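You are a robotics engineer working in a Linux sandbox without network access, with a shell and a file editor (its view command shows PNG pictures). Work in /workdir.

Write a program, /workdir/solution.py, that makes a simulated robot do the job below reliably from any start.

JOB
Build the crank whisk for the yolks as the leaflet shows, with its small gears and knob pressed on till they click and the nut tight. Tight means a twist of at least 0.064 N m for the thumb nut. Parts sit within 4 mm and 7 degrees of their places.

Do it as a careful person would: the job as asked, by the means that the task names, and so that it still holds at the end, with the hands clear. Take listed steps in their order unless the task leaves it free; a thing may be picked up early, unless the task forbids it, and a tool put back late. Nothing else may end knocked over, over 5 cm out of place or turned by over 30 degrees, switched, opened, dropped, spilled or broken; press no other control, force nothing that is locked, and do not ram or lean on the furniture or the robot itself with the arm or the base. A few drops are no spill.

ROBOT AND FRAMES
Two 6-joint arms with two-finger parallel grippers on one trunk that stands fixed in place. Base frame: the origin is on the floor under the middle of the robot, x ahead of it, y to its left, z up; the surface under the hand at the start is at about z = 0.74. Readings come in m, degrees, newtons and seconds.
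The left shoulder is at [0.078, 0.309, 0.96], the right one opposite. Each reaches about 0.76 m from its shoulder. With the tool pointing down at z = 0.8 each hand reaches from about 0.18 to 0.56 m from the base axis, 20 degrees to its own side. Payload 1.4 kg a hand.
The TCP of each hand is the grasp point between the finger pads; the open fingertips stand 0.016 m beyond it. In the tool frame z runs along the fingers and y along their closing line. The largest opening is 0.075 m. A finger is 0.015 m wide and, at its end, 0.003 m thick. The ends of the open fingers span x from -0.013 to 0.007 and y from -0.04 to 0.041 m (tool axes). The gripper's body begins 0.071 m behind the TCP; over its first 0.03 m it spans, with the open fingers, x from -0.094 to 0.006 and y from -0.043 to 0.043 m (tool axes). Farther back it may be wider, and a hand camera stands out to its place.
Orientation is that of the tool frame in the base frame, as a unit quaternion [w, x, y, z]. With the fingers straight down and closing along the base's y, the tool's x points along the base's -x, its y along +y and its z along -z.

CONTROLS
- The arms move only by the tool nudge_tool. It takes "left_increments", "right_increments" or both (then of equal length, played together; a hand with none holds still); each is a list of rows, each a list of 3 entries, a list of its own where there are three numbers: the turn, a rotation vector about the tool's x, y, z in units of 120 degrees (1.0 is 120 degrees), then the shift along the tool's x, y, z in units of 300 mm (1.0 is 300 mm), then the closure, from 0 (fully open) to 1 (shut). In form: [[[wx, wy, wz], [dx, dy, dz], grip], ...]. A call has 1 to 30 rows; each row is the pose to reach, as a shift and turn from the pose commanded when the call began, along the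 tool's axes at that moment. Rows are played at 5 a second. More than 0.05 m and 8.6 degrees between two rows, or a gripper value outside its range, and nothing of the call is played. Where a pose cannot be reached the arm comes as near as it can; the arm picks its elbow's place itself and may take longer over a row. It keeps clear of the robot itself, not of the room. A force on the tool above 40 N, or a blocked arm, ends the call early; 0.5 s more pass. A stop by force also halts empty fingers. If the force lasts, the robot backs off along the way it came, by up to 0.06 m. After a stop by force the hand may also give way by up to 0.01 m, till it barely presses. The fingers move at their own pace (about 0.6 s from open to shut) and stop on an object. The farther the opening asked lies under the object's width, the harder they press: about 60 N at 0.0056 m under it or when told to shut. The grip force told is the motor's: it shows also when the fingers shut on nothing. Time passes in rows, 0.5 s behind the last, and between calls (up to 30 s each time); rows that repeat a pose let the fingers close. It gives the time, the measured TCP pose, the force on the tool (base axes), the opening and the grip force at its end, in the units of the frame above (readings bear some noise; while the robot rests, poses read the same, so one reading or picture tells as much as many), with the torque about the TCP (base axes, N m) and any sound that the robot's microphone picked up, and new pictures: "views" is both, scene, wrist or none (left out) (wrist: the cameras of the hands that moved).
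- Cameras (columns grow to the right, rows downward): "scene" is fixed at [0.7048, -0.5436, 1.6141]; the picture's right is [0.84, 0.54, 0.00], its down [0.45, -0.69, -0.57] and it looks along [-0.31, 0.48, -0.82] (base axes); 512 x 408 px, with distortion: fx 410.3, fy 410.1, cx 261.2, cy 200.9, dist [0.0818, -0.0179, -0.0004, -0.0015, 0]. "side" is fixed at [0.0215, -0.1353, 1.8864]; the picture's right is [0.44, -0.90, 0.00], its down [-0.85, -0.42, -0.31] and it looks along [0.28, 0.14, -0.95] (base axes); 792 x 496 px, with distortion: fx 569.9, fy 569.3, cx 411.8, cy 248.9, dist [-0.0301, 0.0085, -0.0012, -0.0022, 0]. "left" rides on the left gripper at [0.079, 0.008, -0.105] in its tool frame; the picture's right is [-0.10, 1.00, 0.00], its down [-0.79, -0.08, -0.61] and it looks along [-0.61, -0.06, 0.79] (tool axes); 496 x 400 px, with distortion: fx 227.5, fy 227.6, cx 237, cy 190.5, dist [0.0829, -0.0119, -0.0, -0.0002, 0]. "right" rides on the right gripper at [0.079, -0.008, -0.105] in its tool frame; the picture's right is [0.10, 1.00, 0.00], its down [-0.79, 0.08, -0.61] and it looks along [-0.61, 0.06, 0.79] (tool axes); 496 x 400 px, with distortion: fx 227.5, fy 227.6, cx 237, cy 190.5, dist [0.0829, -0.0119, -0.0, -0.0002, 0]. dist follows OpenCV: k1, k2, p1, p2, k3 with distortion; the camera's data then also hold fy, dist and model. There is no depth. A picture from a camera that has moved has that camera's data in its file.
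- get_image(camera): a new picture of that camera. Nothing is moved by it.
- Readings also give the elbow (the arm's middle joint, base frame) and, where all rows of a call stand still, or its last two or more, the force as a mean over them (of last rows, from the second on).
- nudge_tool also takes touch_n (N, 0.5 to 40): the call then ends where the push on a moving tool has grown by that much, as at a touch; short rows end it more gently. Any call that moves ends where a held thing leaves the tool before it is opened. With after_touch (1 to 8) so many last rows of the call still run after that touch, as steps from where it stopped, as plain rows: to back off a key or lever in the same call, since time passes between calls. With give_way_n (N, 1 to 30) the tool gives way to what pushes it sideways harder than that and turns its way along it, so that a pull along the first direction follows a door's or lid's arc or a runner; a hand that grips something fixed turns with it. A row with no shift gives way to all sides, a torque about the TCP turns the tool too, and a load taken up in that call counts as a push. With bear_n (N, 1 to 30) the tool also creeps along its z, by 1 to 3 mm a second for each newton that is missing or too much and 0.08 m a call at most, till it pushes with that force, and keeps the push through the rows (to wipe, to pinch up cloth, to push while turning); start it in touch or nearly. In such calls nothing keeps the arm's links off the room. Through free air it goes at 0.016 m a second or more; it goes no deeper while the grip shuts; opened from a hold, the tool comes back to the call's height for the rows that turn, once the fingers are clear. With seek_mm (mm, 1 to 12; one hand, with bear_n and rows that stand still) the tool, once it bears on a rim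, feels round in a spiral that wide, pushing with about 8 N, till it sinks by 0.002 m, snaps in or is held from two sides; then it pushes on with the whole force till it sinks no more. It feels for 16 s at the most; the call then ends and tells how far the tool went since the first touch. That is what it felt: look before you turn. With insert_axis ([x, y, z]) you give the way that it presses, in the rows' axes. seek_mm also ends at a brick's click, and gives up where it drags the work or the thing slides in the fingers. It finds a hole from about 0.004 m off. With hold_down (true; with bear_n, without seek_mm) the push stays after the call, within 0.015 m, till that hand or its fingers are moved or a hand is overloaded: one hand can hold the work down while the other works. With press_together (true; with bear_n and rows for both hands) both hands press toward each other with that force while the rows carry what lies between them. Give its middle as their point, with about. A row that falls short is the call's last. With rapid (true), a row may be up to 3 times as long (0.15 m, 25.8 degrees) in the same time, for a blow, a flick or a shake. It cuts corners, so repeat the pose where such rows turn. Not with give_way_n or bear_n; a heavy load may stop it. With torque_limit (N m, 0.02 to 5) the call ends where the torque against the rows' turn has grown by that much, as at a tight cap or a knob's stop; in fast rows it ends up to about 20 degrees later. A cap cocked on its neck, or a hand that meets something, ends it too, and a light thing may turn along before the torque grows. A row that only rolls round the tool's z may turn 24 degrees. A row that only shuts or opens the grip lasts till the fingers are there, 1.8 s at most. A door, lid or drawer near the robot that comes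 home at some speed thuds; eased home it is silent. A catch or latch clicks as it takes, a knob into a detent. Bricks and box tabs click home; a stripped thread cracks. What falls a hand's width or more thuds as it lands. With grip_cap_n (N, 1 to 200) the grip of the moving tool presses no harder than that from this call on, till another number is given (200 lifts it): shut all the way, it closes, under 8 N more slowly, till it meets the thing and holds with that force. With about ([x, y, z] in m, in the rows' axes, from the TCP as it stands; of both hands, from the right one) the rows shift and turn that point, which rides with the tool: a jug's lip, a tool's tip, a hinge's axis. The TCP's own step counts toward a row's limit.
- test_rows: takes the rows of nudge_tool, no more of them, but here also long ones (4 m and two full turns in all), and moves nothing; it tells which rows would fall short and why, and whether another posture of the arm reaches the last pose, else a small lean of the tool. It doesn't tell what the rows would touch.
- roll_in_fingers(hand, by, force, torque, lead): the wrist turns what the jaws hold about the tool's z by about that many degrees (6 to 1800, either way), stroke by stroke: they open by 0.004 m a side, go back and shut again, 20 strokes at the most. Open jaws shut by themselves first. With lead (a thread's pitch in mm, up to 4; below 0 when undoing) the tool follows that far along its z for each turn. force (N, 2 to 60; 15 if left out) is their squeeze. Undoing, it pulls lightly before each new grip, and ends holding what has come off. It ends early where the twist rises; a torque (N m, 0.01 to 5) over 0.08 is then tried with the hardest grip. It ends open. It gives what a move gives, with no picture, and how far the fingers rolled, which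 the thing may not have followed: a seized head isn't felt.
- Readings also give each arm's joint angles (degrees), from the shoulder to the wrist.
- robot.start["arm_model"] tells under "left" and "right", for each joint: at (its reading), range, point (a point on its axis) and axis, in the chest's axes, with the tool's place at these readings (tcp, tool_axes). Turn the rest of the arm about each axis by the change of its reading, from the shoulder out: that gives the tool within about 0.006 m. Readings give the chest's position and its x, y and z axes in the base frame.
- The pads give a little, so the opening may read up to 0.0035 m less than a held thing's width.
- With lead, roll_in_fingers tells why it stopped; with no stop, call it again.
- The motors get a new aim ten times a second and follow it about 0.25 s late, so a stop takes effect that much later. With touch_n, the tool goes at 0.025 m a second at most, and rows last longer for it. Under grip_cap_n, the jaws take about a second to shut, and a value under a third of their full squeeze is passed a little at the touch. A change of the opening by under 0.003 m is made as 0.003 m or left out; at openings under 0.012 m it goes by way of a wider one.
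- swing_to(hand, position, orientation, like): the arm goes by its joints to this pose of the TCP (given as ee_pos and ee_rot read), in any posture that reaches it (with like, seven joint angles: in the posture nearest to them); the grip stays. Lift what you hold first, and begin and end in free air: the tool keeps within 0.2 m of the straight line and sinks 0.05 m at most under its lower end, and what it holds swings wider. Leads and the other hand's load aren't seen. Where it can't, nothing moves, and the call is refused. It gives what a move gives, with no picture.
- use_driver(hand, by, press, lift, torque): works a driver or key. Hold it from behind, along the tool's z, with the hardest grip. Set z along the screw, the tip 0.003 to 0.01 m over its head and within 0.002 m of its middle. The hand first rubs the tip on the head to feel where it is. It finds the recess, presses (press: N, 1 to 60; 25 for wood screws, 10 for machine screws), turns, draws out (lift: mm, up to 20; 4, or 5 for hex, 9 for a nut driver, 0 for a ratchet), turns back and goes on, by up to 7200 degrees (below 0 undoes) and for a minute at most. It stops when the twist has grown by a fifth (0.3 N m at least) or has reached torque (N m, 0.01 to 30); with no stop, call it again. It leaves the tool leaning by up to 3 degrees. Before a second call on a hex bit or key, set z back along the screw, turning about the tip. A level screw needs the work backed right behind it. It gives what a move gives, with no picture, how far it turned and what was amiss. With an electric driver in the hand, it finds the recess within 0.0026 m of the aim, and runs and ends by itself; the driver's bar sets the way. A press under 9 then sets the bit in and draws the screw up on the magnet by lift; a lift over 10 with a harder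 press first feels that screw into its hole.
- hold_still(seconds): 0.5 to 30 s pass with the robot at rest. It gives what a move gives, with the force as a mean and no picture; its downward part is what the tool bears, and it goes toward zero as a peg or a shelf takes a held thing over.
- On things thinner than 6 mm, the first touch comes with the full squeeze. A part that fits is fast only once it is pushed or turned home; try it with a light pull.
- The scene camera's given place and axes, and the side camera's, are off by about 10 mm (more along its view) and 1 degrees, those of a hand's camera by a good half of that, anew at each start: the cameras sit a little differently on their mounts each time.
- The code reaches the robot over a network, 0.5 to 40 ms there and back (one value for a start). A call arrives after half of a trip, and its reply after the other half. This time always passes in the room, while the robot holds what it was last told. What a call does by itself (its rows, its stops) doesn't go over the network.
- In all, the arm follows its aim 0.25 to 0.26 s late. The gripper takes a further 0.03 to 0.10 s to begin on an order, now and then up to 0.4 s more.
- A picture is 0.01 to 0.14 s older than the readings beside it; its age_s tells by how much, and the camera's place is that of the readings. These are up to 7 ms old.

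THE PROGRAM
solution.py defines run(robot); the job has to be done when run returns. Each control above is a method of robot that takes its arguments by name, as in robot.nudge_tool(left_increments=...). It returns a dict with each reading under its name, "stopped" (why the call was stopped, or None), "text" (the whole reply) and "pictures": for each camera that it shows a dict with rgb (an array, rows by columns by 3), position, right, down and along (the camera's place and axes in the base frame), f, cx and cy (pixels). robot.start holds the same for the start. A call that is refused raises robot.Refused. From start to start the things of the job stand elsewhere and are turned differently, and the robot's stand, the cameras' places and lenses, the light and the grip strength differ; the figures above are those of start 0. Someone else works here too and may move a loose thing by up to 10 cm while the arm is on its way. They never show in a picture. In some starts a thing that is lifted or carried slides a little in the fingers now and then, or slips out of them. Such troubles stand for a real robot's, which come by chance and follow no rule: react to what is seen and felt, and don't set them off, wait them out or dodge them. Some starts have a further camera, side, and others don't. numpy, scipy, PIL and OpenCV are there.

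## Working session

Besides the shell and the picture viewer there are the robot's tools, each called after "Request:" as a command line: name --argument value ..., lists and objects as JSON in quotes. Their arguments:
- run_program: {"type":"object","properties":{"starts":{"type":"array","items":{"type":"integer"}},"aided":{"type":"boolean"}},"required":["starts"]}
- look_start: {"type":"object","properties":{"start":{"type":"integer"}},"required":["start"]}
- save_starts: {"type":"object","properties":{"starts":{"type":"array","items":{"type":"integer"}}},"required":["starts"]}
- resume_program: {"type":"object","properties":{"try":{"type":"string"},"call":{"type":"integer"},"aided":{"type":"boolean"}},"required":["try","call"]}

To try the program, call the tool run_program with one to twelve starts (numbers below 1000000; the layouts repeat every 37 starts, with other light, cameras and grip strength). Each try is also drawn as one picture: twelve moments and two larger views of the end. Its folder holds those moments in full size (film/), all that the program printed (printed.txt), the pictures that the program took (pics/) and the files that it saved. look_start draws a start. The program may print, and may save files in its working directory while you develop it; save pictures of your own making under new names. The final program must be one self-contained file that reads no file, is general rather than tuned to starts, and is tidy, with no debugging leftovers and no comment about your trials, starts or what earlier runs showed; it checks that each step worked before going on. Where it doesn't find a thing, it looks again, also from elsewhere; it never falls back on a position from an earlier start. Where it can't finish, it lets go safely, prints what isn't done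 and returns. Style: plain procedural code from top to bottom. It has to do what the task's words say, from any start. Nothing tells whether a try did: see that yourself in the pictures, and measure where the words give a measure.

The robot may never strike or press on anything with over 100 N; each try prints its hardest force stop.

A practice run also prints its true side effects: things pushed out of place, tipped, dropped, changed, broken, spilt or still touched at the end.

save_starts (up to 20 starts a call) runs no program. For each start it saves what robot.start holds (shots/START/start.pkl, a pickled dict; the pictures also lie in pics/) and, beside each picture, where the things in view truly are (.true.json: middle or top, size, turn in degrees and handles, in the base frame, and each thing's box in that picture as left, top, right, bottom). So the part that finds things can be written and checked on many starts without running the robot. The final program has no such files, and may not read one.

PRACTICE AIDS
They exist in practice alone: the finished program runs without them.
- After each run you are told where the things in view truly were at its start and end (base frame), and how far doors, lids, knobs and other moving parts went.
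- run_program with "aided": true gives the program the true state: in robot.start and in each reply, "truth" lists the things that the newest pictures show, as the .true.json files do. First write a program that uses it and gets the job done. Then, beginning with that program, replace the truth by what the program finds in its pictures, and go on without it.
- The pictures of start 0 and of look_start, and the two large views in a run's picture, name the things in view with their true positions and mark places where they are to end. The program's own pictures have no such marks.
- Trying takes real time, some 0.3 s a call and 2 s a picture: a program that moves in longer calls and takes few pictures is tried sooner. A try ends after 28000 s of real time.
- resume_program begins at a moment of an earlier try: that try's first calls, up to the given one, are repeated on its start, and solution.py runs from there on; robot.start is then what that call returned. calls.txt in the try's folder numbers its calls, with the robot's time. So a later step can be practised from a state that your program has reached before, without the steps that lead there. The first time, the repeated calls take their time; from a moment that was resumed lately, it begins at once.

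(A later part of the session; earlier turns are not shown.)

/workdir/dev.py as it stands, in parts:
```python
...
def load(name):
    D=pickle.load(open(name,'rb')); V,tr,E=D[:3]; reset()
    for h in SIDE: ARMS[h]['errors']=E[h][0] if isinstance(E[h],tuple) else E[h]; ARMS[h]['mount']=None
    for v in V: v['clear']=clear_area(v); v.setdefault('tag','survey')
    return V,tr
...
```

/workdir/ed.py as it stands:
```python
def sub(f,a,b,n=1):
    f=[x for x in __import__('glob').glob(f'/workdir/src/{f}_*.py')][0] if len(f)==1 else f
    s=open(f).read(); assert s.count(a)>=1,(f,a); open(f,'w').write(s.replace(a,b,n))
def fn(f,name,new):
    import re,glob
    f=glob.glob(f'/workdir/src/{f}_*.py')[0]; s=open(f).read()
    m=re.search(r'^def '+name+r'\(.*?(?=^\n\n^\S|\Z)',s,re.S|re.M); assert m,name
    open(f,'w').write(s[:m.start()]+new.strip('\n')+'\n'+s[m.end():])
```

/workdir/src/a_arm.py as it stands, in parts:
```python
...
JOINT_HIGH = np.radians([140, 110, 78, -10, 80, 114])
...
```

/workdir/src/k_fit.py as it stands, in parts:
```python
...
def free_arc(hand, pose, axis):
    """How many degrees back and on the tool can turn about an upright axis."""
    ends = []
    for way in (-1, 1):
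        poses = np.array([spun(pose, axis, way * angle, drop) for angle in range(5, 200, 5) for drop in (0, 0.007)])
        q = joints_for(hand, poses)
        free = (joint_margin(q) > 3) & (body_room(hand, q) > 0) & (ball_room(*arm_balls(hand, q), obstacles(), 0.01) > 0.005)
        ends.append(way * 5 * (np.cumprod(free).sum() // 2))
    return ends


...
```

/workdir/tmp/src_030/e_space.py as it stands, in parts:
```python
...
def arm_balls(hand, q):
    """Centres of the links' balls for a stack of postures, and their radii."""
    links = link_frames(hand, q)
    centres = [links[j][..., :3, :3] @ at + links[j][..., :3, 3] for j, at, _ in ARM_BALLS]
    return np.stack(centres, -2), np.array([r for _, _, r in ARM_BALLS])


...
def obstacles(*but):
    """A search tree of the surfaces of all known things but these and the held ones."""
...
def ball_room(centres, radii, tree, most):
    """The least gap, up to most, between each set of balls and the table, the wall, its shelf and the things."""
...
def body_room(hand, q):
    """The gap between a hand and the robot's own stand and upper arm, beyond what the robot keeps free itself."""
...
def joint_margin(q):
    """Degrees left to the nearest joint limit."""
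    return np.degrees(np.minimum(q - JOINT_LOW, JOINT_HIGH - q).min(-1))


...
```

```bash
cd /workdir; W=250 ./L 032_start27 800 | grep -v 'base l\|hold\|change' | sed -E "s/\('[a-z ]+', ([-0-9.]+)\)/\1/g" | awk 'NR<8 || !/ turn /||/turn 2/' | cut -c1-150
```

```text
== 032_start27
[818 1s] restored 030_start27 818
[824 3s] room [4.18 0.75] [4.31] 1.232
[827 3s] CHECKPOINT over nut
[839 5s] sink 0.0 5.926 [1.74 0.19]
[843 6s] insert error [2.39 4.95 1.86 0. ]
[845 6s] TROUBLE there is no room to turn the nut ['attempt', 'fit_part', 'screw_down', 'screw_down']
[853 6s] put nut [-1.91 -0.24 -2.4 ] gap 23.8
[859 7s] inspect nut [1.19, 1.19] trust 1.194 moved [0.61 0.07 2.41] tilt 0.001
[863 8s] inspect nut [1.27, 1.27] trust 1.271 moved [0.13 0.2 -0.03] tilt 0.008
[863 9s] plan nut left direct 6.859 cost 6.859 lean 0 take 0.842 own 1.1 
[866 9s] in sight 1.0
[866 9s] hover nut 1.202 [-0.39 0.29 -0.2 ]
[873 9s] gripped nut gap 25.5 54.0 off [-0.33 0.72 -0.65]
[880 11s] room [9.91 6.52] [0.89] 2.066
[883 11s] CHECKPOINT over nut
[894 12s] sink 4.0 6.059 [-0.13 0.23]
[898 13s] insert error [0.7 6.54 0.66 0. ]
[935 13s] turn 204 -60 6 0.02 -0.0 None 
[943 13s] turn 270 -60 6 0.03 -0.4 None 
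[1198 14s] turn 2052 -60 5 0.03 -6.6 None 
[1208 14s] turn 2117 -60 -37 0.05 -8.5 None 
[1210 14s] > nudge stopped in row 16 (left hand): the torque grew by the amount asked; the commanded pose is now the measured one
[1210 14s] turn 2141 -36 -22 0.01 -7.8 stopped in row 16 (left hand): the torque grew by the amount asked; the commanded pose is now the measured one 
[1216 14s] tighten -22.221 -22.166 -0.05 0.161 [29.0, 30.0, -28.0, 90.0]
[1222 14s] tighten -21.621 -21.939 0.003 0.161 [28.0, 30.0, -28.0, 90.0]
[1228 14s] tighten -21.021 -21.931 0.043 0.161 [28.0, 30.0, -28.0, 90.0]
[1234 14s] tighten -20.421 -21.391 0.065 0.161 [28.0, 30.0, -28.0, 90.0]
[1240 14s] tighten -19.821 -20.838 0.072 0.161 [28.0, 30.0, -28.0, 89.0]
[1246 14s] tighten -19.221 -20.023 0.073 0.161 [28.0, 30.0, -28.0, 89.0]
[1252 14s] tighten -18.621 -19.609 0.045 0.161 [28.0, 30.0, -28.0, 88.0]
[1258 14s] tighten -18.021 -19.012 0.08 0.161 [28.0, 30.0, -28.0, 88.0]
[1264 14s] tighten -17.421 -18.602 0.083 0.161 [28.0, 30.0, -28.0, 88.0]
[1270 14s] tighten -16.821 -17.98 0.077 0.161 [28.0, 30.0, -28.0, 87.0]
[1276 14s] tighten -16.221 -17.45 0.098 0.161 [28.0, 30.0, -28.0, 87.0]
[1282 14s] tighten -15.621 -17.054 0.087 0.161 [28.0, 30.0, -28.0, 86.0]
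[1288 14s] tighten -15.021 -15.799 0.107 0.161 [28.0, 30.0, -28.0, 85.0]
[1294 14s] tighten -14.421 -15.216 0.073 0.161 [28.0, 30.0, -28.0, 85.0]
[1300 15s] tighten -13.821 -14.92 0.035 0.161 [28.0, 30.0, -28.0, 84.0]
[1303 15s] > nudge stopped in row 4 (left hand): the torque grew by the amount asked; the commanded pose is now the measured one
[1304 15s] turn 2162 -15 -13 -0.04 -8.0 stopped in row 4 (left hand): the torque grew by the amount asked; the commanded pose is now the measured one 
[1310 15s] tighten -13.053 -12.824 -0.03 0.161 [28.0, 29.0, -28.0, 82.0]
[1316 15s] tighten -12.453 -12.804 0.0 0.161 [28.0, 29.0, -28.0, 82.0]
[1322 15s] tighten -11.853 -12.499 0.08 0.161 [28.0, 29.0, -28.0, 82.0]
[1328 15s] tighten -11.253 -12.277 0.168 0.161 [28.0, 29.0, -29.0, 82.0]
[1331 15s] screwed 2164.73 True 0.03 [28.0, 29.0, -29.0, 82.0]
[1331 15s] arc -60 15
[1333 15s] released [28.0, 29.0, -29.0, 82.0]
[1340 15s] regripped [28.0, 29.0, -29.0, 82.0]
[1346 15s] back 0.0 tool -0.11 twist 0.018 [28.0, -29.0, 29.0, 82.0]
[1352 15s] back -0.5 tool -0.08 twist -0.028 [28.0, -29.0, 29.0, 82.0]
[1358 15s] back -1.0 tool -0.33 twist -0.075 [28.0, -29.0, 29.0, 82.0]
[1364 15s] back -1.5 tool -0.43 twist -0.073 [28.0, -29.0, 29.0, 82.0]
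[1370 15s] back -2.0 tool -0.95 twist -0.092 [28.0, -29.0, 29.0, 83.0]
[1376 15s] back -2.5 tool -1.7 twist -0.093 [28.0, -28.0, 29.0, 84.0]
[1382 15s] back -4.0 tool -3.24 twist -0.108 [28.0, -28.0, 30.0, 85.0]
[1388 15s] back -9.0 tool -8.39 twist -0.103 [28.0, -28.0, 30.0, 90.0]
[1394 15s] back -14.0 tool -13.1 twist -0.075 [28.0, -26.0, 31.0, 95.0]
[1400 15s] back -19.0 tool -18.52 twist -0.052 [28.0, -26.0, 31.0, 100.0]
[1406 15s] back -24.0 tool -23.47 twist -0.04 [28.0, -26.0, 31.0, 105.0]
[1412 15s] back -29.0 tool -28.71 twist -0.025 [28.0, -26.0, 31.0, 110.0]
[1418 15s] back -34.0 tool -33.25 twist -0.033 [28.0, -26.0, 31.0, 115.0]
[1424 15s] back -39.0 tool -38.11 twist -0.042 [28.0, -26.0, 31.0, 120.0]
[1430 15s] back -44.0 tool -43.48 twist -0.015 [28.0, -26.0, 31.0, 125.0]
[1436 15s] back -49.0 tool -48.18 twist -0.045 [28.0, -26.0, 31.0, 130.0]
[1442 15s] back -54.0 tool -53.1 twist -0.013 [28.0, -26.0, 31.0, 135.0]
[1448 15s] back -59.0 tool -58.43 twist -0.048 [28.0, -26.0, 31.0, 140.0]
[1454 15s] back -64.0 tool -63.04 twist -0.033 [28.0, -25.0, 31.0, 145.0]
[1460 15s] back -69.0 tool -68.24 twist -0.038 [28.0, -25.0, 31.0, 150.0]
[1466 15s] back -74.0 tool -73.42 twist -0.043 [28.0, -25.0, 31.0, 155.0]
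```

```bash
cd /workdir; python3 - <<'E'
import pickle,glob
s=pickle.load(open(sorted(glob.glob('shots/*/start.pkl'))[0],'rb'))
m=s['arm_model']['left']
print(m if not isinstance(m,dict) else {k:(v if k!='joints' else [(j['at'],j['range']) for j in v]) for k,v in m.items()})
E
for s in runs/030_start* runs/029_start*; do echo -n "$s "; grep '  turn' $s/log.txt | awk '{print $5}' | sort -n | sed -n '1p' | tr '\n' ' '; grep '  turn' $s/log.txt | awk '{print $6}' | sort -n | tail -1; done
```

```text
{'at': [-25.46, 5.33, 0.0, 99.38, 74.87, 90.68, -25.34], 'range': [[-148.0, 173.0], [-88.0, 118.0], [0.0, 0.0], [2.0, 175.0], [-88.0, 88.0], [2.0, 178.0], [-118.0, 118.0]], 'point': [[0.06, 0.3, -0.0409], [0.0781, 0.3086, 0.0], [0.0781, 0.3086, 0.0], [0.1002, 0.3191, 0.2629], [0.3279, 0.4275, 0.2587], [0.3641, 0.4448, 0.185], [0.3285, 0.4283, 0.1494]], 'axis': [[0.0, 0.0, -1.0], [-0.4299, 0.9029, 0.0], [0.0, 0.0, 0.0], [-0.4299, 0.9029, 0.0], [-0.4299, 0.9029, 0.0], [0.9028, 0.4299, 0.0073], [-0.0015, -0.0138, 0.9999]], 'slides': [False, False, False, False, False, False, False], 'tcp': [0.2847, 0.43, 0.0183], 'tool_axes': [[-1.0, -0.0022, -0.0016], [-0.0023, 0.9999, 0.0138], [0.0015, 0.0138, -0.9999]]}
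runs/030_start17 -195 12
runs/030_start18 -85 0
runs/030_start19 -195 6
runs/030_start26 -95 7
runs/030_start27 -5 67
runs/030_start28 -195 12
runs/030_start29 0 86
runs/030_start30 -150 6
runs/030_start31 -195 1
runs/030_start32 -85 102
runs/029_start16 -195 6
runs/029_start17 runs/029_start18 runs/029_start19 runs/029_start20 -195 12
runs/029_start21 0 66
runs/029_start22 -5 193
runs/029_start23 -195 1
runs/029_start24 -195 6
runs/029_start25 -10 194
```

```bash
cd /workdir && python3 - <<'E'
from ed import *
sub('k','''        free = (joint_margin(q) > 3) & (body_room(hand, q) > 0) & (ball_room(*arm_balls(hand, q), obstacles(), 0.01) > 0.005)
''','''        free = (joint_margin(q) > 1) & (np.abs(q[:, 5]) < JOINT_HIGH[5] - 0.05) & (body_room(hand, q) > 0)
        free &= ball_room(*arm_balls(hand, q), obstacles(), 0.01) > 0.005
''')
E
./build.sh src/zdev.py; rm -rf runs/02[0-5]_*/pics
```

```text
2750 solution.py
```

Request:
run_program --starts '[33,34,35,36,0,1,3,4,5,6]' --aided true

```text
start 33: the program ran to its end; ended at 2019 s after 983 calls; force stops 1, the hardest at 40 N; side effects: none; picture: runs/033_start33/film.png
truly, at the start (base frame, m): beating bowl middle [0.456, 0.094, 0.784], turned -95.0 degrees; wire beater middle [0.293, 0.135, 0.755], turned -84.0 degrees; wire beater middle [0.326, 0.496, 0.756], turned 45.0 degrees; gear lid middle [0.54, 0.384, 0.789], turned 175.0 degrees; drive gear middle [0.505, -0.276, 0.776], turned 32.0 degrees; gear cover middle [0.496, -0.1, 0.767], turned 13.0 degrees; crank arm middle [0.642, -0.303, 0.75], turned -32.0 degrees; small gear middle [0.644, -0.017, 0.748], turned -24.0 degrees; small gear middle [0.545, -0.38, 0.748], turned -142.0 degrees; thumb nut middle [0.369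, -0.191, 0.757], turned -74.0 degrees; crank knob middle [0.361, -0.328, 0.762], turned 175.0 degrees; beater board middle [0.485, 0.39, 0.753], turned -105.0 degrees
truly, at the end (base frame, m): beating bowl middle [0.36, 0.014, 0.784], turned 29.0 degrees; wire beater middle [0.349, -0.011, 0.796], turned 88.0 degrees; wire beater middle [0.386, 0.009, 0.796], turned 71.0 degrees; gear lid middle [0.336, 0.0, 0.857], turned 28.0 degrees; drive gear middle [0.347, 0.035, 0.859], turned 70.0 degrees; gear cover middle [0.358, 0.012, 0.85], turned 29.0 degrees; crank arm middle [0.37, 0.023, 0.878], turned -27.0 degrees; small gear middle [0.349, -0.011, 0.842], turned 36.0 degrees; small gear middle [0.385, 0.009, 0.842], turned -97.0 degrees; thumb nut middle [0.348, 0.035, 0.893], turned -111.0 degrees; crank knob middle [0.399, 0.008, 0.891], turned -143.0 degrees; beater board middle [0.485, 0.39, 0.753], turned -105.0 degrees; gear board middle [0.45, -0.196, 0.745], turned -91.0 degrees

start 34: the program ran to its end; ended at 1978 s after 958 calls; force stops 0; side effects: none; picture: runs/033_start34/film.png
truly, at the start (base frame, m): beating bowl middle [0.464, 0.206, 0.784], turned -88.0 degrees; wire beater middle [0.434, 0.564, 0.763], turned -170.0 degrees; wire beater middle [0.308, 0.546, 0.755], turned 178.0 degrees; gear lid middle [0.557, 0.433, 0.789], turned 91.0 degrees; drive gear middle [0.526, -0.265, 0.772], turned 36.0 degrees; gear cover middle [0.582, 0.0, 0.766], turned -170.0 degrees; crank arm middle [0.585, 0.152, 0.75], turned 73.0 degrees; small gear middle [0.369, -0.061, 0.758], turned -81.0 degrees; small gear middle [0.275, -0.001, 0.748], turned 140.0 degrees; thumb nut middle [0.317, -0.135, 0.757],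 turned -174.0 degrees; crank knob middle [0.643, -0.239, 0.752], turned 40.0 degrees; gear board middle [0.47, -0.11, 0.745], turned -92.0 degrees; beater board middle [0.463, 0.432, 0.753], turned -95.0 degrees
truly, at the end (base frame, m): beating bowl middle [0.349, 0.105, 0.784], turned -177.0 degrees; wire beater middle [0.327, 0.118, 0.796], turned 2.0 degrees; gear lid middle [0.375, 0.106, 0.857], turned -175.0 degrees; drive gear middle [0.351, 0.079, 0.859], turned 143.0 degrees; gear cover middle [0.348, 0.103, 0.85], turned -168.0 degrees; crank arm middle [0.335, 0.098, 0.878], turned 130.0 degrees; small gear middle [0.369, 0.121, 0.842], turned 129.0 degrees; small gear middle [0.326, 0.117, 0.842], turned -56.0 degrees; thumb nut middle [0.351, 0.079, 0.893], turned -149.0 degrees; crank knob middle [0.314, 0.124, 0.891], turned 166.0 degrees; beater board middle [0.463, 0.432, 0.753], turned -95.0 degrees

start 35: the program ran to its end; ended at 2742 s after 1329 calls; force stops 0; side effects: none; picture: runs/033_start35/film.png
truly, at the start (base frame, m): beating bowl middle [0.405, 0.069, 0.784], turned -97.0 degrees; wire beater middle [0.381, 0.191, 0.755], turned -89.0 degrees; wire beater middle [0.349, 0.463, 0.765], turned -49.0 degrees; gear lid middle [0.521, 0.391, 0.789], turned 97.0 degrees; drive gear middle [0.284, -0.267, 0.776], turned 135.0 degrees; gear cover middle [0.422, -0.116, 0.767], turned -75.0 degrees; crank arm middle [0.251, -0.022, 0.75], turned -33.0 degrees; small gear middle [0.417, -0.377, 0.748], turned 12.0 degrees; small gear middle [0.283, -0.132, 0.758], turned 83.0 degrees; thumb nut middle [0.533, -0.366, 0.747], turned 29.0 degrees; crank knob middle [0.36, -0.302, 0.762], turned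 87.0 degrees; gear board middle [0.418, -0.2, 0.745], turned -90.0 degrees; beater board middle [0.428, 0.37, 0.753], turned -84.0 degrees; whisk leaflet middle [0.725, 0.101, 0.873], turned -91.0 degrees
truly, at the end (base frame, m): beating bowl middle [0.362, 0.061, 0.784], turned -177.0 degrees; wire beater middle [0.383, 0.077, 0.796], turned 140.0 degrees; wire beater middle [0.341, 0.075, 0.796], turned 43.0 degrees; gear lid middle [0.389, 0.06, 0.857], turned -179.0 degrees; drive gear middle [0.363, 0.035, 0.859], turned 2.0 degrees; gear cover middle [0.362, 0.059, 0.85], turned -179.0 degrees; crank arm middle [0.386, 0.046, 0.879], turned 24.0 degrees; small gear middle [0.383, 0.077, 0.842], turned 97.0 degrees; small gear middle [0.341, 0.075, 0.842], turned -165.0 degrees; thumb nut middle [0.363, 0.035, 0.893], turned -112.0 degrees; crank knob middle [0.312, 0.065, 0.874], turned -170.0 degrees; beater board middle [0.428, 0.37, 0.753], turned -84.0 degrees; gear board middle [0.418, -0.2, 0.745], turned -90.0 degrees
Not done: the knob may not be home

start 36: the program ran to its end; ended at 2416 s after 1287 calls; force stops 0; side effects: none; picture: runs/033_start36/film.png
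truly, at the start (base frame, m): beating bowl middle [0.423, 0.2, 0.784], turned -106.0 degrees; wire beater middle [0.226, 0.405, 0.755], turned 13.0 degrees; wire beater middle [0.535, 0.547, 0.765], turned -151.0 degrees; gear lid middle [0.421, 0.421, 0.789], turned -15.0 degrees; drive gear middle [0.284, -0.105, 0.776], turned -20.0 degrees; gear cover middle [0.526, -0.203, 0.764], turned 172.0 degrees; crank arm middle [0.228, 0.009, 0.75], turned -111.0 degrees; small gear middle [0.559, 0.126, 0.748], turned 148.0 degrees; small gear middle [0.269, 0.105, 0.748], turned 137.0 degrees; thumb nut middle [0.376, -0.211, 0.747], turned -32.0 degrees; crank knob middle [0.387, 0.05, 0.762], turned 137.0 degrees; gear board middle [0.418, -0.05, 0.745], turned -90.0 degrees; beater board middle [0.4, 0.538, 0.753], turned -101.0 degrees
truly, at the end (base frame, m): beating bowl middle [0.425, 0.199, 0.784], turned -108.0 degrees; wire beater middle [0.403, 0.184, 0.796], turned -159.0 degrees; wire beater middle [0.418, 0.224, 0.796], turned 120.0 degrees; gear lid middle [0.435, 0.223, 0.857], turned -111.0 degrees; drive gear middle [0.448, 0.189, 0.859], turned 23.0 degrees; gear cover middle [0.426, 0.199, 0.85], turned -112.0 degrees; crank arm middle [0.424, 0.184, 0.878], turned -166.0 degrees; small gear middle [0.418, 0.223, 0.842], turned 21.0 degrees; small gear middle [0.403, 0.185, 0.842], turned 135.0 degrees; thumb nut middle [0.449, 0.19, 0.893], turned 64.0 degrees; crank knob middle [0.391, 0.176, 0.891], turned -105.0 degrees; beater board middle [0.4, 0.538, 0.753], turned -101.0 degrees

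start 0: the program ran to its end; ended at 2109 s after 1071 calls; force stops 0; side effects: none; picture: runs/033_start0/film.png
truly, at the start (base frame, m): beating bowl middle [0.359, 0.053, 0.784], turned -85.0 degrees; wire beater middle [0.257, 0.521, 0.755], turned -172.0 degrees; wire beater middle [0.485, 0.121, 0.755], turned 7.0 degrees; gear lid middle [0.435, 0.416, 0.789], turned -136.0 degrees; drive gear middle [0.558, -0.351, 0.771], turned 93.0 degrees; gear cover middle [0.332, -0.27, 0.767], turned 175.0 degrees; crank arm middle [0.227, -0.049, 0.75], turned 41.0 degrees; small gear middle [0.444, -0.137, 0.758], turned -70.0 degrees; small gear middle [0.322, -0.158, 0.758], turned 130.0 degrees; thumb nut middle [0.356, -0.38, 0.754], turned 8.0 degrees; crank knob middle [0.384, -0.028, 0.752], turned -107.0 degrees; beater board middle [0.348, 0.352, 0.753], turned -94.0 degrees; gear board middle [0.384, -0.239, 0.745], turned -94.0 degrees
truly, at the end (base frame, m): beating bowl middle [0.359, 0.053, 0.784], turned -86.0 degrees; wire beater middle [0.341, 0.073, 0.796], turned -128.0 degrees; wire beater middle [0.345, 0.031, 0.796], turned -9.0 degrees; gear lid middle [0.357, 0.08, 0.857], turned -86.0 degrees; drive gear middle [0.384, 0.055, 0.859], turned 149.0 degrees; gear cover middle [0.358, 0.053, 0.85], turned -86.0 degrees; crank arm middle [0.364, 0.039, 0.878], turned -142.0 degrees; small gear middle [0.345, 0.03, 0.842], turned -26.0 degrees; small gear middle [0.341, 0.073, 0.842], turned -33.0 degrees; thumb nut middle [0.384, 0.055, 0.893], turned -38.0 degrees; crank knob middle [0.338, 0.018, 0.891], turned -116.0 degrees; beater board middle [0.348, 0.352, 0.753], turned -94.0 degrees; gear board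 middle [0.384, -0.239, 0.745], turned -94.0 degrees

start 1: the program ran to its end; ended at 2150 s after 1042 calls; force stops 0; side effects: none; picture: runs/033_start1/film.png
truly, at the start (base frame, m): beating bowl middle [0.448, 0.18, 0.784], turned -90.0 degrees; wire beater middle [0.385, 0.33, 0.763], turned -52.0 degrees; wire beater middle [0.498, 0.318, 0.755], turned 114.0 degrees; gear lid middle [0.464, 0.582, 0.789], turned -121.0 degrees; drive gear middle [0.583, -0.228, 0.776], turned -87.0 degrees; gear cover middle [0.328, -0.139, 0.767], turned 59.0 degrees; crank arm middle [0.596, 0.23, 0.75], turned 154.0 degrees; small gear middle [0.419, 0.002, 0.758], turned 6.0 degrees; small gear middle [0.347, 0.231, 0.748], turned 96.0 degrees; thumb nut middle [0.407, 0.073, 0.747], turned -14.0 degrees; crank knob middle [0.557, -0.032, 0.762], turned 161.0 degrees; beater board middle [0.482, 0.467, 0.753], turned -71.0 degrees; gear board middle [0.478, -0.132, 0.745], turned -100.0 degrees
truly, at the end (base frame, m): beating bowl middle [0.463, 0.184, 0.784], turned 120.0 degrees; wire beater middle [0.466, 0.211, 0.796], turned 120.0 degrees; wire beater middle [0.488, 0.175, 0.796], turned 96.0 degrees; gear lid middle [0.478, 0.162, 0.857], turned 122.0 degrees; drive gear middle [0.442, 0.171, 0.859], turned -40.0 degrees; gear cover middle [0.462, 0.185, 0.85], turned 123.0 degrees; crank arm middle [0.452, 0.194, 0.878], turned 67.0 degrees; small gear middle [0.488, 0.175, 0.842], turned 30.0 degrees; small gear middle [0.466, 0.211, 0.842], turned 82.0 degrees; thumb nut middle [0.442, 0.171, 0.893], turned -78.0 degrees; crank knob middle [0.465, 0.225, 0.891], turned 108.0 degrees; beater board middle [0.482, 0.467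, 0.753], turned -71.0 degrees

start 3: the program ran to its end; ended at 2250 s after 1072 calls; force stops 0; side effects: none; picture: runs/033_start3/film.png
truly, at the start (base frame, m): beating bowl middle [0.548, 0.13, 0.784], turned -90.0 degrees; wire beater middle [0.402, 0.479, 0.756], turned 70.0 degrees; wire beater middle [0.41, 0.073, 0.755], turned -133.0 degrees; gear lid middle [0.625, 0.431, 0.789], turned -61.0 degrees; drive gear middle [0.496, -0.319, 0.773], turned 104.0 degrees; gear cover middle [0.668, -0.064, 0.767], turned 109.0 degrees; crank arm middle [0.67, 0.119, 0.75], turned 123.0 degrees; small gear middle [0.526, 0.014, 0.748], turned 8.0 degrees; small gear middle [0.467, -0.04, 0.758], turned -150.0 degrees; thumb nut middle [0.51, -0.151, 0.757], turned -44.0 degrees; crank knob middle [0.708, -0.412, 0.752], turned -60.0 degrees; beater board middle [0.552, 0.397, 0.753], turned -107.0 degrees; gear board middle [0.583, -0.17, 0.745], turned -89.0 degrees
truly, at the end (base frame, m): beating bowl middle [0.451, 0.194, 0.784], turned 151.0 degrees; wire beater middle [0.439, 0.217, 0.796], turned 122.0 degrees; wire beater middle [0.477, 0.198, 0.796], turned 115.0 degrees; gear lid middle [0.475, 0.181, 0.857], turned 153.0 degrees; drive gear middle [0.439, 0.171, 0.859], turned -147.0 degrees; gear cover middle [0.452, 0.193, 0.85], turned 153.0 degrees; crank arm middle [0.434, 0.195, 0.878], turned 101.0 degrees; small gear middle [0.477, 0.198, 0.842], turned -33.0 degrees; small gear middle [0.439, 0.216, 0.842], turned 64.0 degrees; thumb nut middle [0.439, 0.17, 0.893], turned -25.0 degrees; crank knob middle [0.428, 0.228, 0.891], turned -117.0 degrees; beater board middle [0.552, 0.397, 0.753], turned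 -107.0 degrees

start 4: the program ran to its end; ended at 2394 s after 1195 calls; force stops 0; side effects: none; picture: runs/033_start4/film.png
truly, at the start (base frame, m): beating bowl middle [0.436, 0.098, 0.784], turned -75.0 degrees; wire beater middle [0.541, 0.296, 0.765], turned -163.0 degrees; wire beater middle [0.237, 0.436, 0.755], turned 160.0 degrees; gear lid middle [0.538, 0.434, 0.789], turned -172.0 degrees; drive gear middle [0.52, -0.377, 0.766], turned 177.0 degrees; gear cover middle [0.503, -0.076, 0.767], turned 90.0 degrees; crank arm middle [0.258, 0.076, 0.75], turned 18.0 degrees; small gear middle [0.242, -0.269, 0.758], turned 79.0 degrees; small gear middle [0.414, -0.256, 0.758], turned -148.0 degrees; thumb nut middle [0.306, -0.312, 0.753], turned 88.0 degrees; crank knob middle [0.252, -0.053, 0.762], turned -121.0 degrees; beater board middle [0.442, 0.355, 0.753], turned -84.0 degrees; gear board middle [0.388, -0.171, 0.745], turned -92.0 degrees
truly, at the end (base frame, m): beating bowl middle [0.409, 0.101, 0.784], turned -178.0 degrees; wire beater middle [0.429, 0.118, 0.796], turned -50.0 degrees; wire beater middle [0.388, 0.117, 0.796], turned 99.0 degrees; gear lid middle [0.436, 0.103, 0.857], turned -178.0 degrees; drive gear middle [0.41, 0.077, 0.859], turned -150.0 degrees; gear cover middle [0.41, 0.103, 0.85], turned -179.0 degrees; crank arm middle [0.396, 0.098, 0.878], turned 123.0 degrees; small gear middle [0.429, 0.118, 0.842], turned 91.0 degrees; small gear middle [0.388, 0.118, 0.842], turned -87.0 degrees; thumb nut middle [0.41, 0.077, 0.893], turned -67.0 degrees; crank knob middle [0.378, 0.126, 0.891], turned 131.0 degrees; beater board middle [0.442, 0.355, 0.753], turned -84.0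 degrees; gear board middle [0.388, -0.171, 0.745], turned -92.0 degrees

start 5: the program ran to its end; ended at 2132 s after 1016 calls; force stops 0; side effects: none; picture: runs/033_start5/film.png
truly, at the start (base frame, m): beating bowl middle [0.481, 0.041, 0.784], turned -101.0 degrees; wire beater middle [0.361, 0.343, 0.765], turned 75.0 degrees; wire beater middle [0.273, 0.039, 0.754], turned -134.0 degrees; gear lid middle [0.554, 0.358, 0.789], turned -169.0 degrees; drive gear middle [0.619, -0.39, 0.773], turned -179.0 degrees; gear cover middle [0.563, -0.21, 0.767], turned 100.0 degrees; crank arm middle [0.284, -0.312, 0.757], turned -63.0 degrees; small gear middle [0.539, -0.106, 0.748], turned 30.0 degrees; small gear middle [0.307, -0.054, 0.748], turned 127.0 degrees; thumb nut middle [0.344, -0.413, 0.757], turned 42.0 degrees; crank knob middle [0.388, -0.33, 0.762], turned -171.0 degrees; gear board middle [0.444, -0.272, 0.745], turned -81.0 degrees; beater board middle [0.451, 0.305, 0.753], turned -106.0 degrees
truly, at the end (base frame, m): beating bowl middle [0.422, 0.06, 0.784], turned 91.0 degrees; wire beater middle [0.438, 0.081, 0.796], turned 91.0 degrees; gear lid middle [0.424, 0.033, 0.857], turned 92.0 degrees; drive gear middle [0.397, 0.058, 0.859], turned -99.0 degrees; gear cover middle [0.423, 0.06, 0.85], turned 93.0 degrees; crank arm middle [0.418, 0.073, 0.878], turned 37.0 degrees; small gear middle [0.439, 0.039, 0.842], turned -4.0 degrees; small gear middle [0.439, 0.081, 0.842], turned -19.0 degrees; thumb nut middle [0.398, 0.058, 0.893], turned -88.0 degrees; crank knob middle [0.444, 0.093, 0.891], turned -123.0 degrees; beater board middle [0.451, 0.304, 0.753], turned -105.0 degrees;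 gear board middle [0.444, -0.272, 0.745], turned -81.0 degrees

start 6: the program ran to its end; ended at 3958 s after 2132 calls; force stops 0; side effects: whisk knob on the floor; picture: runs/033_start6/film.png
truly, at the start (base frame, m): beating bowl middle [0.513, 0.207, 0.784], turned -86.0 degrees; wire beater middle [0.509, 0.427, 0.765], turned 178.0 degrees; wire beater middle [0.502, 0.338, 0.755], turned 86.0 degrees; gear lid middle [0.701, 0.558, 0.789], turned 12.0 degrees; drive gear middle [0.511, -0.213, 0.771], turned 70.0 degrees; gear cover middle [0.582, -0.001, 0.767], turned 167.0 degrees; crank arm middle [0.678, 0.133, 0.75], turned 132.0 degrees; small gear middle [0.429, -0.163, 0.758], turned -157.0 degrees; small gear middle [0.39, 0.031, 0.748], turned 61.0 degrees; thumb nut middle [0.601, -0.236, 0.747], turned -3.0 degrees; crank knob middle [0.683, -0.116, 0.762], turned -101.0 degrees; gear board middle [0.568, -0.05, 0.745], turned -90.0 degrees
truly, at the end (base frame, m): beating bowl middle [0.45, 0.195, 0.784], turned -179.0 degrees; wire beater middle [0.428, 0.209, 0.796], turned 178.0 degrees; wire beater middle [0.47, 0.212, 0.796], turned 149.0 degrees; gear lid middle [0.477, 0.198, 0.857], turned -175.0 degrees; drive gear middle [0.453, 0.17, 0.859], turned 93.0 degrees; gear cover middle [0.45, 0.196, 0.85], turned -175.0 degrees; crank arm middle [0.428, 0.174, 0.878], turned 171.0 degrees; small gear middle [0.47, 0.213, 0.842], turned -129.0 degrees; small gear middle [0.428, 0.208, 0.842], turned -84.0 degrees; thumb nut middle [0.453, 0.17, 0.899], turned 17.0 degrees; crank knob middle [0.539, 0.285, 0.012], turned 33.0 degrees
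Not done: the nut may not be home
Not done: the knob may not be home
```

```bash
cd /workdir; N=14 ./B 033; grep screwed runs/033*/log.txt | cut -c1-100; cat runs/033*/printed.txt
```

```text
== 033_start0 [1071 303s]
[500 240s] TROUBLE the cover is no longer where it was ['fetch', 'pick']
[1061 303s] lid twist -0.7 0.887
== 033_start1 [1042 311s]
[606 260s] TROUBLE something pushes the fingers off the crank ['fetch', 'pick']
[1018 307s] lid twist -4.793 0.759
[1036 311s] lid twist 3.099 0.841
== 033_start3 [1072 302s]
[1050 298s] lid twist 5.576 0.742
[1066 301s] lid twist 2.24 0.75
== 033_start4 [1195 317s]
[214 158s] TROUBLE the left arm was stopped on its way: stopped in row 7 (left hand): the held thing left the tool ['fetch', 'put', 'go_to', 'travel']
[331 179s] TROUBLE the fingers do not get round the beater ['fetch', 'pick']
[684 255s] TROUBLE the cover is not in the fingers ['fetch', 'pick']
[1188 316s] lid twist -0.133 0.772
== 033_start5 [1016 311s]
[178 150s] TROUBLE the fingers do not get round the beater ['fetch', 'pick']
[990 308s] lid twist -3.547 0.841
[1009 311s] lid twist -1.044 0.785
== 033_start6 [2132 314s]
[1929 279s] TROUBLE something pushes the fingers off the knob ['fetch', 'pick']
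[1954 282s] TROUBLE something pushes the fingers off the knob ['fetch', 'pick']
[1979 287s] TROUBLE the whisk is not where it was ['line_up', 'hover_over']
[1992 295s] find whisk [ 1.88  0.83 -0.34]
[2053 302s]   > nudge heard: thud, thud
[2125 314s] lid twist -2.002 0.782
== 033_start33 [983 283s]
[976 283s] lid twist -0.539 0.777
== 033_start34 [958 293s]
[931 290s] lid twist 4.39 0.836
[950 293s] lid twist 1.447 0.883
== 033_start35 [1329 404s]
[172 165s] TROUBLE the left arm was stopped on its way: stopped in row 20 (left hand): the held thing left the tool ['line_up', 'hover_over', 'go_to', 'travel']
[992 298s] TROUBLE the whisk is not where it was ['line_up', 'hover_over']
[1011 306s] find whisk [ 0.35 -1.33 -0.05]
[1022 308s] TROUBLE the whisk is not where it was ['line_up', 'hover_over']
[1037 316s] find whisk [ 0.02 -0.34  0.16]
[1047 318s] TROUBLE the whisk is not where it was ['line_up', 'hover_over']
[1063 326s] find whisk [ 0.2  -0.3   0.23]
[1074 329s] TROUBLE the whisk is not where it was ['line_up', 'hover_over']
[1089 337s] find whisk [ 0.57  0.37 -0.05]
[1100 339s] TROUBLE the whisk is not where it was ['line_up', 'hover_over']
[1117 348s] find whisk [0.62 0.09 0.27]
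[1126 351s] TROUBLE the whisk is not where it was ['line_up', 'hover_over']
[1141 361s] find whisk [ 0.61  0.24 -0.34]
[1152 364s] TROUBLE the whisk is not where it was ['line_up', 'hover_over']
== 033_start36 [1287 289s]
[1280 288s] lid twist -1.954 0.744
runs/033_start0/log.txt:[934 284s]   screwed 2161.857 True -0.02 
runs/033_start1/log.txt:[886 286s]   screwed 2159.778 True 0.06 
runs/033_start3/log.txt:[922 278s]   screwed 2165.234 True 0.08 
runs/033_start33/log.txt:[863 266s]   screwed 2168.745 True 0.03 
runs/033_start34/log.txt:[806 273s]   screwed 2153.872 True 0.01 
runs/033_start35/log.txt:[962 292s]   screwed 2152.532 True -0.06 
runs/033_start36/log.txt:[1187 270s]   screwed 2168.419 True 0.01 
runs/033_start4/log.txt:[1091 302s]   screwed 2161.207 True 0.0 
runs/033_start5/log.txt:[898 295s]   screwed 2165.576 True -0.03 
runs/033_start6/log.txt:[1868 265s]   screwed 3243.736 False 0.01 
Not done: the knob may not be home
Not done: the nut may not be home
Not done: the knob may not be home
```

```bash
cd /workdir && W=170 ./L 033_start35 640 | grep -v "  turn\|turn [0-9]" | head -75; W=200 ./L 033_start35 780 | grep ' turn ' | head -40 | cut -c1-60 | paste - - 
```

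```text
== 033_start35
[640 286s] CHECKPOINT over nut
[643 287s] base lid 0.811 [0.37 -0.01 0.67] [[0.3, -0.1, 0.4], [-0.4, -0.8, 0.8]]
[643 287s] hold nut 0.852 [0.18 -0.48 -0.38 0.71 -0.86 -0.01]
[643 287s] change [-0.89 -0.1 0.37 -1.1 0.14 -0.68]
[648 287s] sink 4.0 6.388 [0.44 -0.41]
[652 288s] base lid 0.795 [0.48 0.11 0.46] [[0.4, -0.2, 0.4], [-0.8, -0.5, 1.3]]
[652 288s] hold nut 0.91 [-0.34 0.16 0.34 0.14 -0.42 -0.01]
[652 288s] insert error [1.22 6.04 0.27 0. ]
[653 290s] > nudge left hand out of reach, approached as far as the arm can: row 6 (row 6: the arm would meet the robot's body; short by 0.021 m and 3.0 degrees) | the le
[653 290s] REACH left [-93. 6. 22. -18. 44. 2.] 0.027 0.099 [-51. -25. 20. -13. 36. 32.]
[654 290s] > nudge the left forearm leant on something, up to 14 N
[655 290s] > nudge the left forearm leant on something, up to 13 N
[656 290s] > nudge the left forearm leant on something, up to 13 N
[657 290s] > nudge the left forearm leant on something, up to 13 N
[658 290s] > nudge the left forearm leant on something, up to 13 N
[659 290s] > nudge the left forearm leant on something, up to 13 N
[660 290s] > nudge the left forearm leant on something, up to 13 N
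[661 290s] > nudge the left forearm leant on something, up to 13 N
[662 290s] > nudge the left forearm leant on something, up to 13 N
[663 290s] > nudge the left forearm leant on something, up to 13 N
[664 290s] > nudge the left forearm leant on something, up to 13 N
[665 290s] > nudge the left forearm leant on something, up to 13 N
[666 290s] > nudge the left forearm leant on something, up to 13 N
[667 290s] > nudge the left forearm leant on something, up to 13 N
[668 290s] > nudge the left forearm leant on something, up to 13 N
[669 290s] > nudge the left forearm leant on something, up to 13 N
[670 290s] > nudge the left forearm leant on something, up to 13 N
[671 290s] > nudge the left forearm leant on something, up to 13 N
[672 290s] > nudge the left forearm leant on something, up to 13 N
[673 290s] > nudge the left forearm leant on something, up to 13 N
[674 290s] > nudge the left forearm leant on something, up to 13 N
[675 290s] > nudge the left forearm leant on something, up to 13 N
[676 290s] > nudge the left forearm leant on something, up to 13 N
[677 290s] > nudge the left forearm leant on something, up to 13 N
[678 290s] > nudge the left forearm leant on something, up to 13 N
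[679 290s] > nudge the left forearm leant on something, up to 13 N
[680 290s] > nudge the left forearm leant on something, up to 13 N
[681 290s] > nudge the left forearm leant on something, up to 13 N
[682 290s] > nudge the left forearm leant on something, up to 13 N
[683 290s] > nudge the left forearm leant on something, up to 13 N
[684 290s] > nudge the left forearm leant on something, up to 13 N
[685 290s] > nudge the left forearm leant on something, up to 13 N
[686 290s] > nudge the left forearm leant on something, up to 13 N
[687 290s] > nudge the left forearm leant on something, up to 13 N
[688 290s] > nudge the left forearm leant on something, up to 13 N
[689 290s] > nudge the left forearm leant on something, up to 13 N
[690 290s] > nudge the left forearm leant on something, up to 13 N
[691 290s] > nudge the left forearm leant on something, up to 13 N
[692 290s] > nudge the left forearm leant on something, up to 13 N
[693 290s] > nudge the left forearm leant on something, up to 13 N
[694 290s] > nudge the left forearm leant on something, up to 13 N
[695 290s] > nudge the left forearm leant on something, up to 13 N
[696 290s] > nudge the left forearm leant on something, up to 13 N
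[697 290s] > nudge the left forearm leant on something, up to 13 N
[698 290s] > nudge the left forearm leant on something, up to 13 N
[699 290s] > nudge the left forearm leant on something, up to 13 N
[700 290s] > nudge the left forearm leant on something, up to 13 N
[701 290s] > nudge the left forearm leant on something, up to 13 N
[702 290s] > nudge the left forearm leant on something, up to 13 N
[703 290s] > nudge the left forearm leant on something, up to 13 N
[704 290s] > nudge the left forearm leant on something, up to 13 N
[705 290s] > nudge the left forearm leant on something, up to 13 N
[706 290s] > nudge the left forearm leant on something, up to 13 N
[707 290s] > nudge the left forearm leant on something, up to 13 N
[708 290s] > nudge the left forearm leant on something, up to 13 N
[709 290s] > nudge the left forearm leant on something, up to 13 N
[710 290s] > nudge the left forearm leant on something, up to 13 N
[711 290s] > nudge the left forearm leant on something, up to 13 N
[712 290s] > nudge the left forearm leant on something, up to 13 N
[713 290s] > nudge the left forearm leant on something, up to 13 N
[714 290s] > nudge the left forearm leant on something, up to 13 N
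[715 290s] > nudge the left forearm leant on something, up to 13 N
[716 290s] > nudge the left forearm leant on something, up to 13 N
[717 290s] > nudge the left forearm leant on something, up to 13 N
[787 291s] turn 1020 -75 2 0.05 -7.8 None 	[797 291s] turn 1098 -75 2 0.04 -3.3 None 
[805 291s] turn 1176 -75 3 0.05 -5.8 None 	[813 291s] turn 1254 -75 3 0.04 -2.7 None 
[821 291s] turn 1332 -75 3 0.04 -1.2 None 	[830 291s] turn 1410 -75 3 0.03 -8.7 None 
[840 291s] turn 1488 -75 3 0.01 -6.2 None 	[848 291s] turn 1566 -75 3 0.06 -6.7 None 
[856 291s] turn 1644 -75 3 0.05 -6.4 None 	[867 291s] turn 1722 -75 3 0.02 -6.5 None 
[878 291s] turn 1800 -75 3 0.0 -3.5 None 	[887 291s] turn 1878 -75 3 0.06 -8.0 None 
[896 292s] turn 1956 -75 3 0.06 -7.3 None 	[905 292s] turn 2034 -75 5 0.01 -4.3 None 
[913 292s] turn 2114 -75 -52 0.1 -9.1 None 	[915 292s] turn 2138 -51 -39 0.02 -8.3 stopped in row 14 (ri
```

```bash
cd /workdir && W=150 ./L 033_start6 700 | grep -v 'tighten' | sed -n '1,62p'
```

```text
== 033_start6
[701 239s] base lid 0.788 [-0.4 -0.47 0.36] [[0.1, -0.2, 0.2], [0.5, -0.1, -0.2]]
[701 239s] check crank 1.403 [0.75 -0.05 0.87 0.42]
[701 239s] CHECKPOINT before nut
[705 240s] inspect nut [1.17, 1.17] trust 1.174 moved [0.46 0.16 -0.01] tilt 0.009
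[705 244s] plan nut right direct inf cost 10.362 lean 18 take 0.661 own 1.775 stage
[708 244s] in sight 1.0
[708 244s] hover nut 1.239 [0.31 0.13 0.34]
[716 244s] gripped nut gap 23.1 58.3 off [0.15 0.33 -0.49]
[722 244s] put nut [0.7 0.13 0.13] gap 23.1
[728 245s] inspect nut [1.16, 1.17] trust 1.171 moved [-0.18 -0.09 -0.15] tilt 0.006
[728 251s] plan nut left direct 8.287 cost 8.287 lean 0 take 2.452 own 0.98 
[734 251s] in sight 0.8
[734 251s] hover nut 1.137 [-0.15 -0.27 0.18]
[743 251s] gripped nut gap 25.4 58.4 off [-0.17 -0.47 -1.97]
[750 253s] base lid 1.027 [0.3 0.28 0.25] [[-0.2, -0.2, -1.0], [0.3, 0.3, -0.1]]
[750 253s] hold nut 0.859 [-2.08 -0.27 0.53 -1.05 -0.43 0.89]
[750 254s] room [12.69 9.58] [-0.6] 1.816
[752 254s] CHECKPOINT over nut
[757 255s] base lid 1.011 [0.37 0.7 0.11] [[0.1, -0.2, -0.6], [-0.1, -0.1, 0.1]]
[757 255s] hold nut 0.95 [0.35 0.27 0.07 0.29 0.23 0. ]
[757 255s] change [-0.64 -1.07 -0.08 -0.21 -0.3 -0.12]
[761 256s] base lid 1.016 [-0.18 -0.05 -0.1 ] [[0.1, -0.5, -0.6], [0.1, 0.0, -0.1]]
[761 256s] hold nut 0.92 [-0.38 0.03 0.26 0.43 0.07 0. ]
[761 256s] change [0.15 0.43 -0.26 -0.05 -0.43 0.1 ]
[766 256s] sink 0.0 7.61 [1.02 0.33]
[767 256s] sink 5.548 5.548 [0.49 -0.19]
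[771 257s] base lid 1.048 [-0.1 -0.96 -0.07] [[-0.1, -0.4, -0.5], [0.3, 0.1, 0.1]]
[771 258s] hold nut 0.878 [-0.15 -0.23 0.35 -0.21 -0.15 -0. ]
[771 258s] insert error [1.13 5.53 0.47 0. ]
[773 258s] > nudge left hand out of reach, approached as far as the arm can: row 13 (row 13: the arm would meet the other arm; short by 0.0 m and 3.0 
[773 258s] REACH left [-15. 44. -30. -12. -2. 29.] 0.098 -0.01 [-15. 47. -30. -13. -1. 25.]
[773 258s] turn 0 0 74 0.04 -1.0 None 
[784 258s] > nudge left hand out of reach, approached as far as the arm can: row 12 (row 12: the arm would meet the other arm; short by 0.001 m and 7.
[784 258s] REACH left [-13. 44. -25. -15. -1. 45.] 0.128 -0.009 [-15. 47. -30. -13. -1. 24.]
[784 258s] turn 78 -5 57 0.11 -19.9 None 
[785 258s] > nudge left hand out of reach, approached as far as the arm can: row 1 (row 1: the arm would meet the other arm; short by 0.005 m and 4.0 
[785 258s] REACH left [-13. 44. -25. -15. -1. 45.] 0.128 -0.009 [-15. 45. -31. -11. -2. 24.]
[787 258s] > nudge left hand out of reach, approached as far as the arm can: row 1 (row 1: the arm would meet the other arm; short by 0.005 m and 6.0 
[787 258s] REACH left [-13. 44. -25. -15. -1. 44.] 0.127 -0.01 [-12. 31. -9. -20. -2. 106.]
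[795 259s] > nudge left hand out of reach, approached as far as the arm can: row 11 (row 11: the arm would meet the other arm; short by 0.001 m and 5.
[795 259s] REACH left [-13. 45. -26. -15. -0. 46.] 0.129 -0.011 [-15. 47. -30. -13. -1. 24.]
[795 259s] turn 162 -5 56 0.07 -21.7 None 
[796 259s] > nudge left hand out of reach, approached as far as the arm can: row 2 (row 2: the arm would meet the other arm; short by 0.004 m and 3.0 
[796 259s] REACH left [-14. 45. -26. -15. -0. 40.] 0.122 -0.011 [-15. 45. -31. -11. -2. 24.]
[798 259s] > nudge left hand out of reach, approached as far as the arm can: row 1 (row 1: the arm would meet the other arm; short by 0.009 m and 6.0 
[798 259s] REACH left [-14. 46. -25. -16. 0. 40.] 0.122 -0.015 [-12. 31. -9. -20. -2. 106.]
[806 259s] > nudge left hand out of reach, approached as far as the arm can: row 14 (row 14: the arm would meet the other arm; short by 0.001 m and 4.
[806 259s] REACH left [-15. 44. -30. -12. -2. 29.] 0.097 -0.011 [-15. 47. -30. -14. -2. 25.]
[806 259s] turn 246 -5 75 0.02 -1.9 None 
[817 259s] > nudge left hand out of reach, approached as far as the arm can: row 12 (row 12: the arm would meet the other arm; short by 0.001 m and 6.
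[817 259s] REACH left [-14. 44. -25. -15. -2. 42.] 0.123 -0.01 [-15. 47. -29. -14. -2. 25.]
[817 259s] turn 330 -5 61 0.04 -19.9 None 
[828 259s] > nudge left hand out of reach, approached as far as the arm can: row 12 (row 12: the arm would meet the other arm; short by 0.001 m and 5.
[828 259s] REACH left [-14. 44. -25. -16. -2. 42.] 0.125 -0.01 [-15. 47. -29. -15. -2. 25.]
[828 259s] turn 414 -5 61 0.11 -21.8 None 
[839 259s] > nudge left hand out of reach, approached as far as the arm can: row 12 (row 12: the arm would meet the other arm; short by 0.001 m and 6.
[839 259s] REACH left [-14. 45. -26. -16. -1. 42.] 0.123 -0.011 [-15. 47. -29. -15. -2. 25.]
[839 259s] turn 498 -5 61 0.05 -21.6 None 
[850 259s] > nudge left hand out of reach, approached as far as the arm can: row 12 (row 12: the arm would meet the other arm; short by 0.001 m and 5.
[850 259s] REACH left [-14. 45. -26. -16. -1. 41.] 0.123 -0.011 [-15. 47. -29. -15. -2. 25.]
[850 259s] turn 582 -5 62 0.12 -20.0 None 
```

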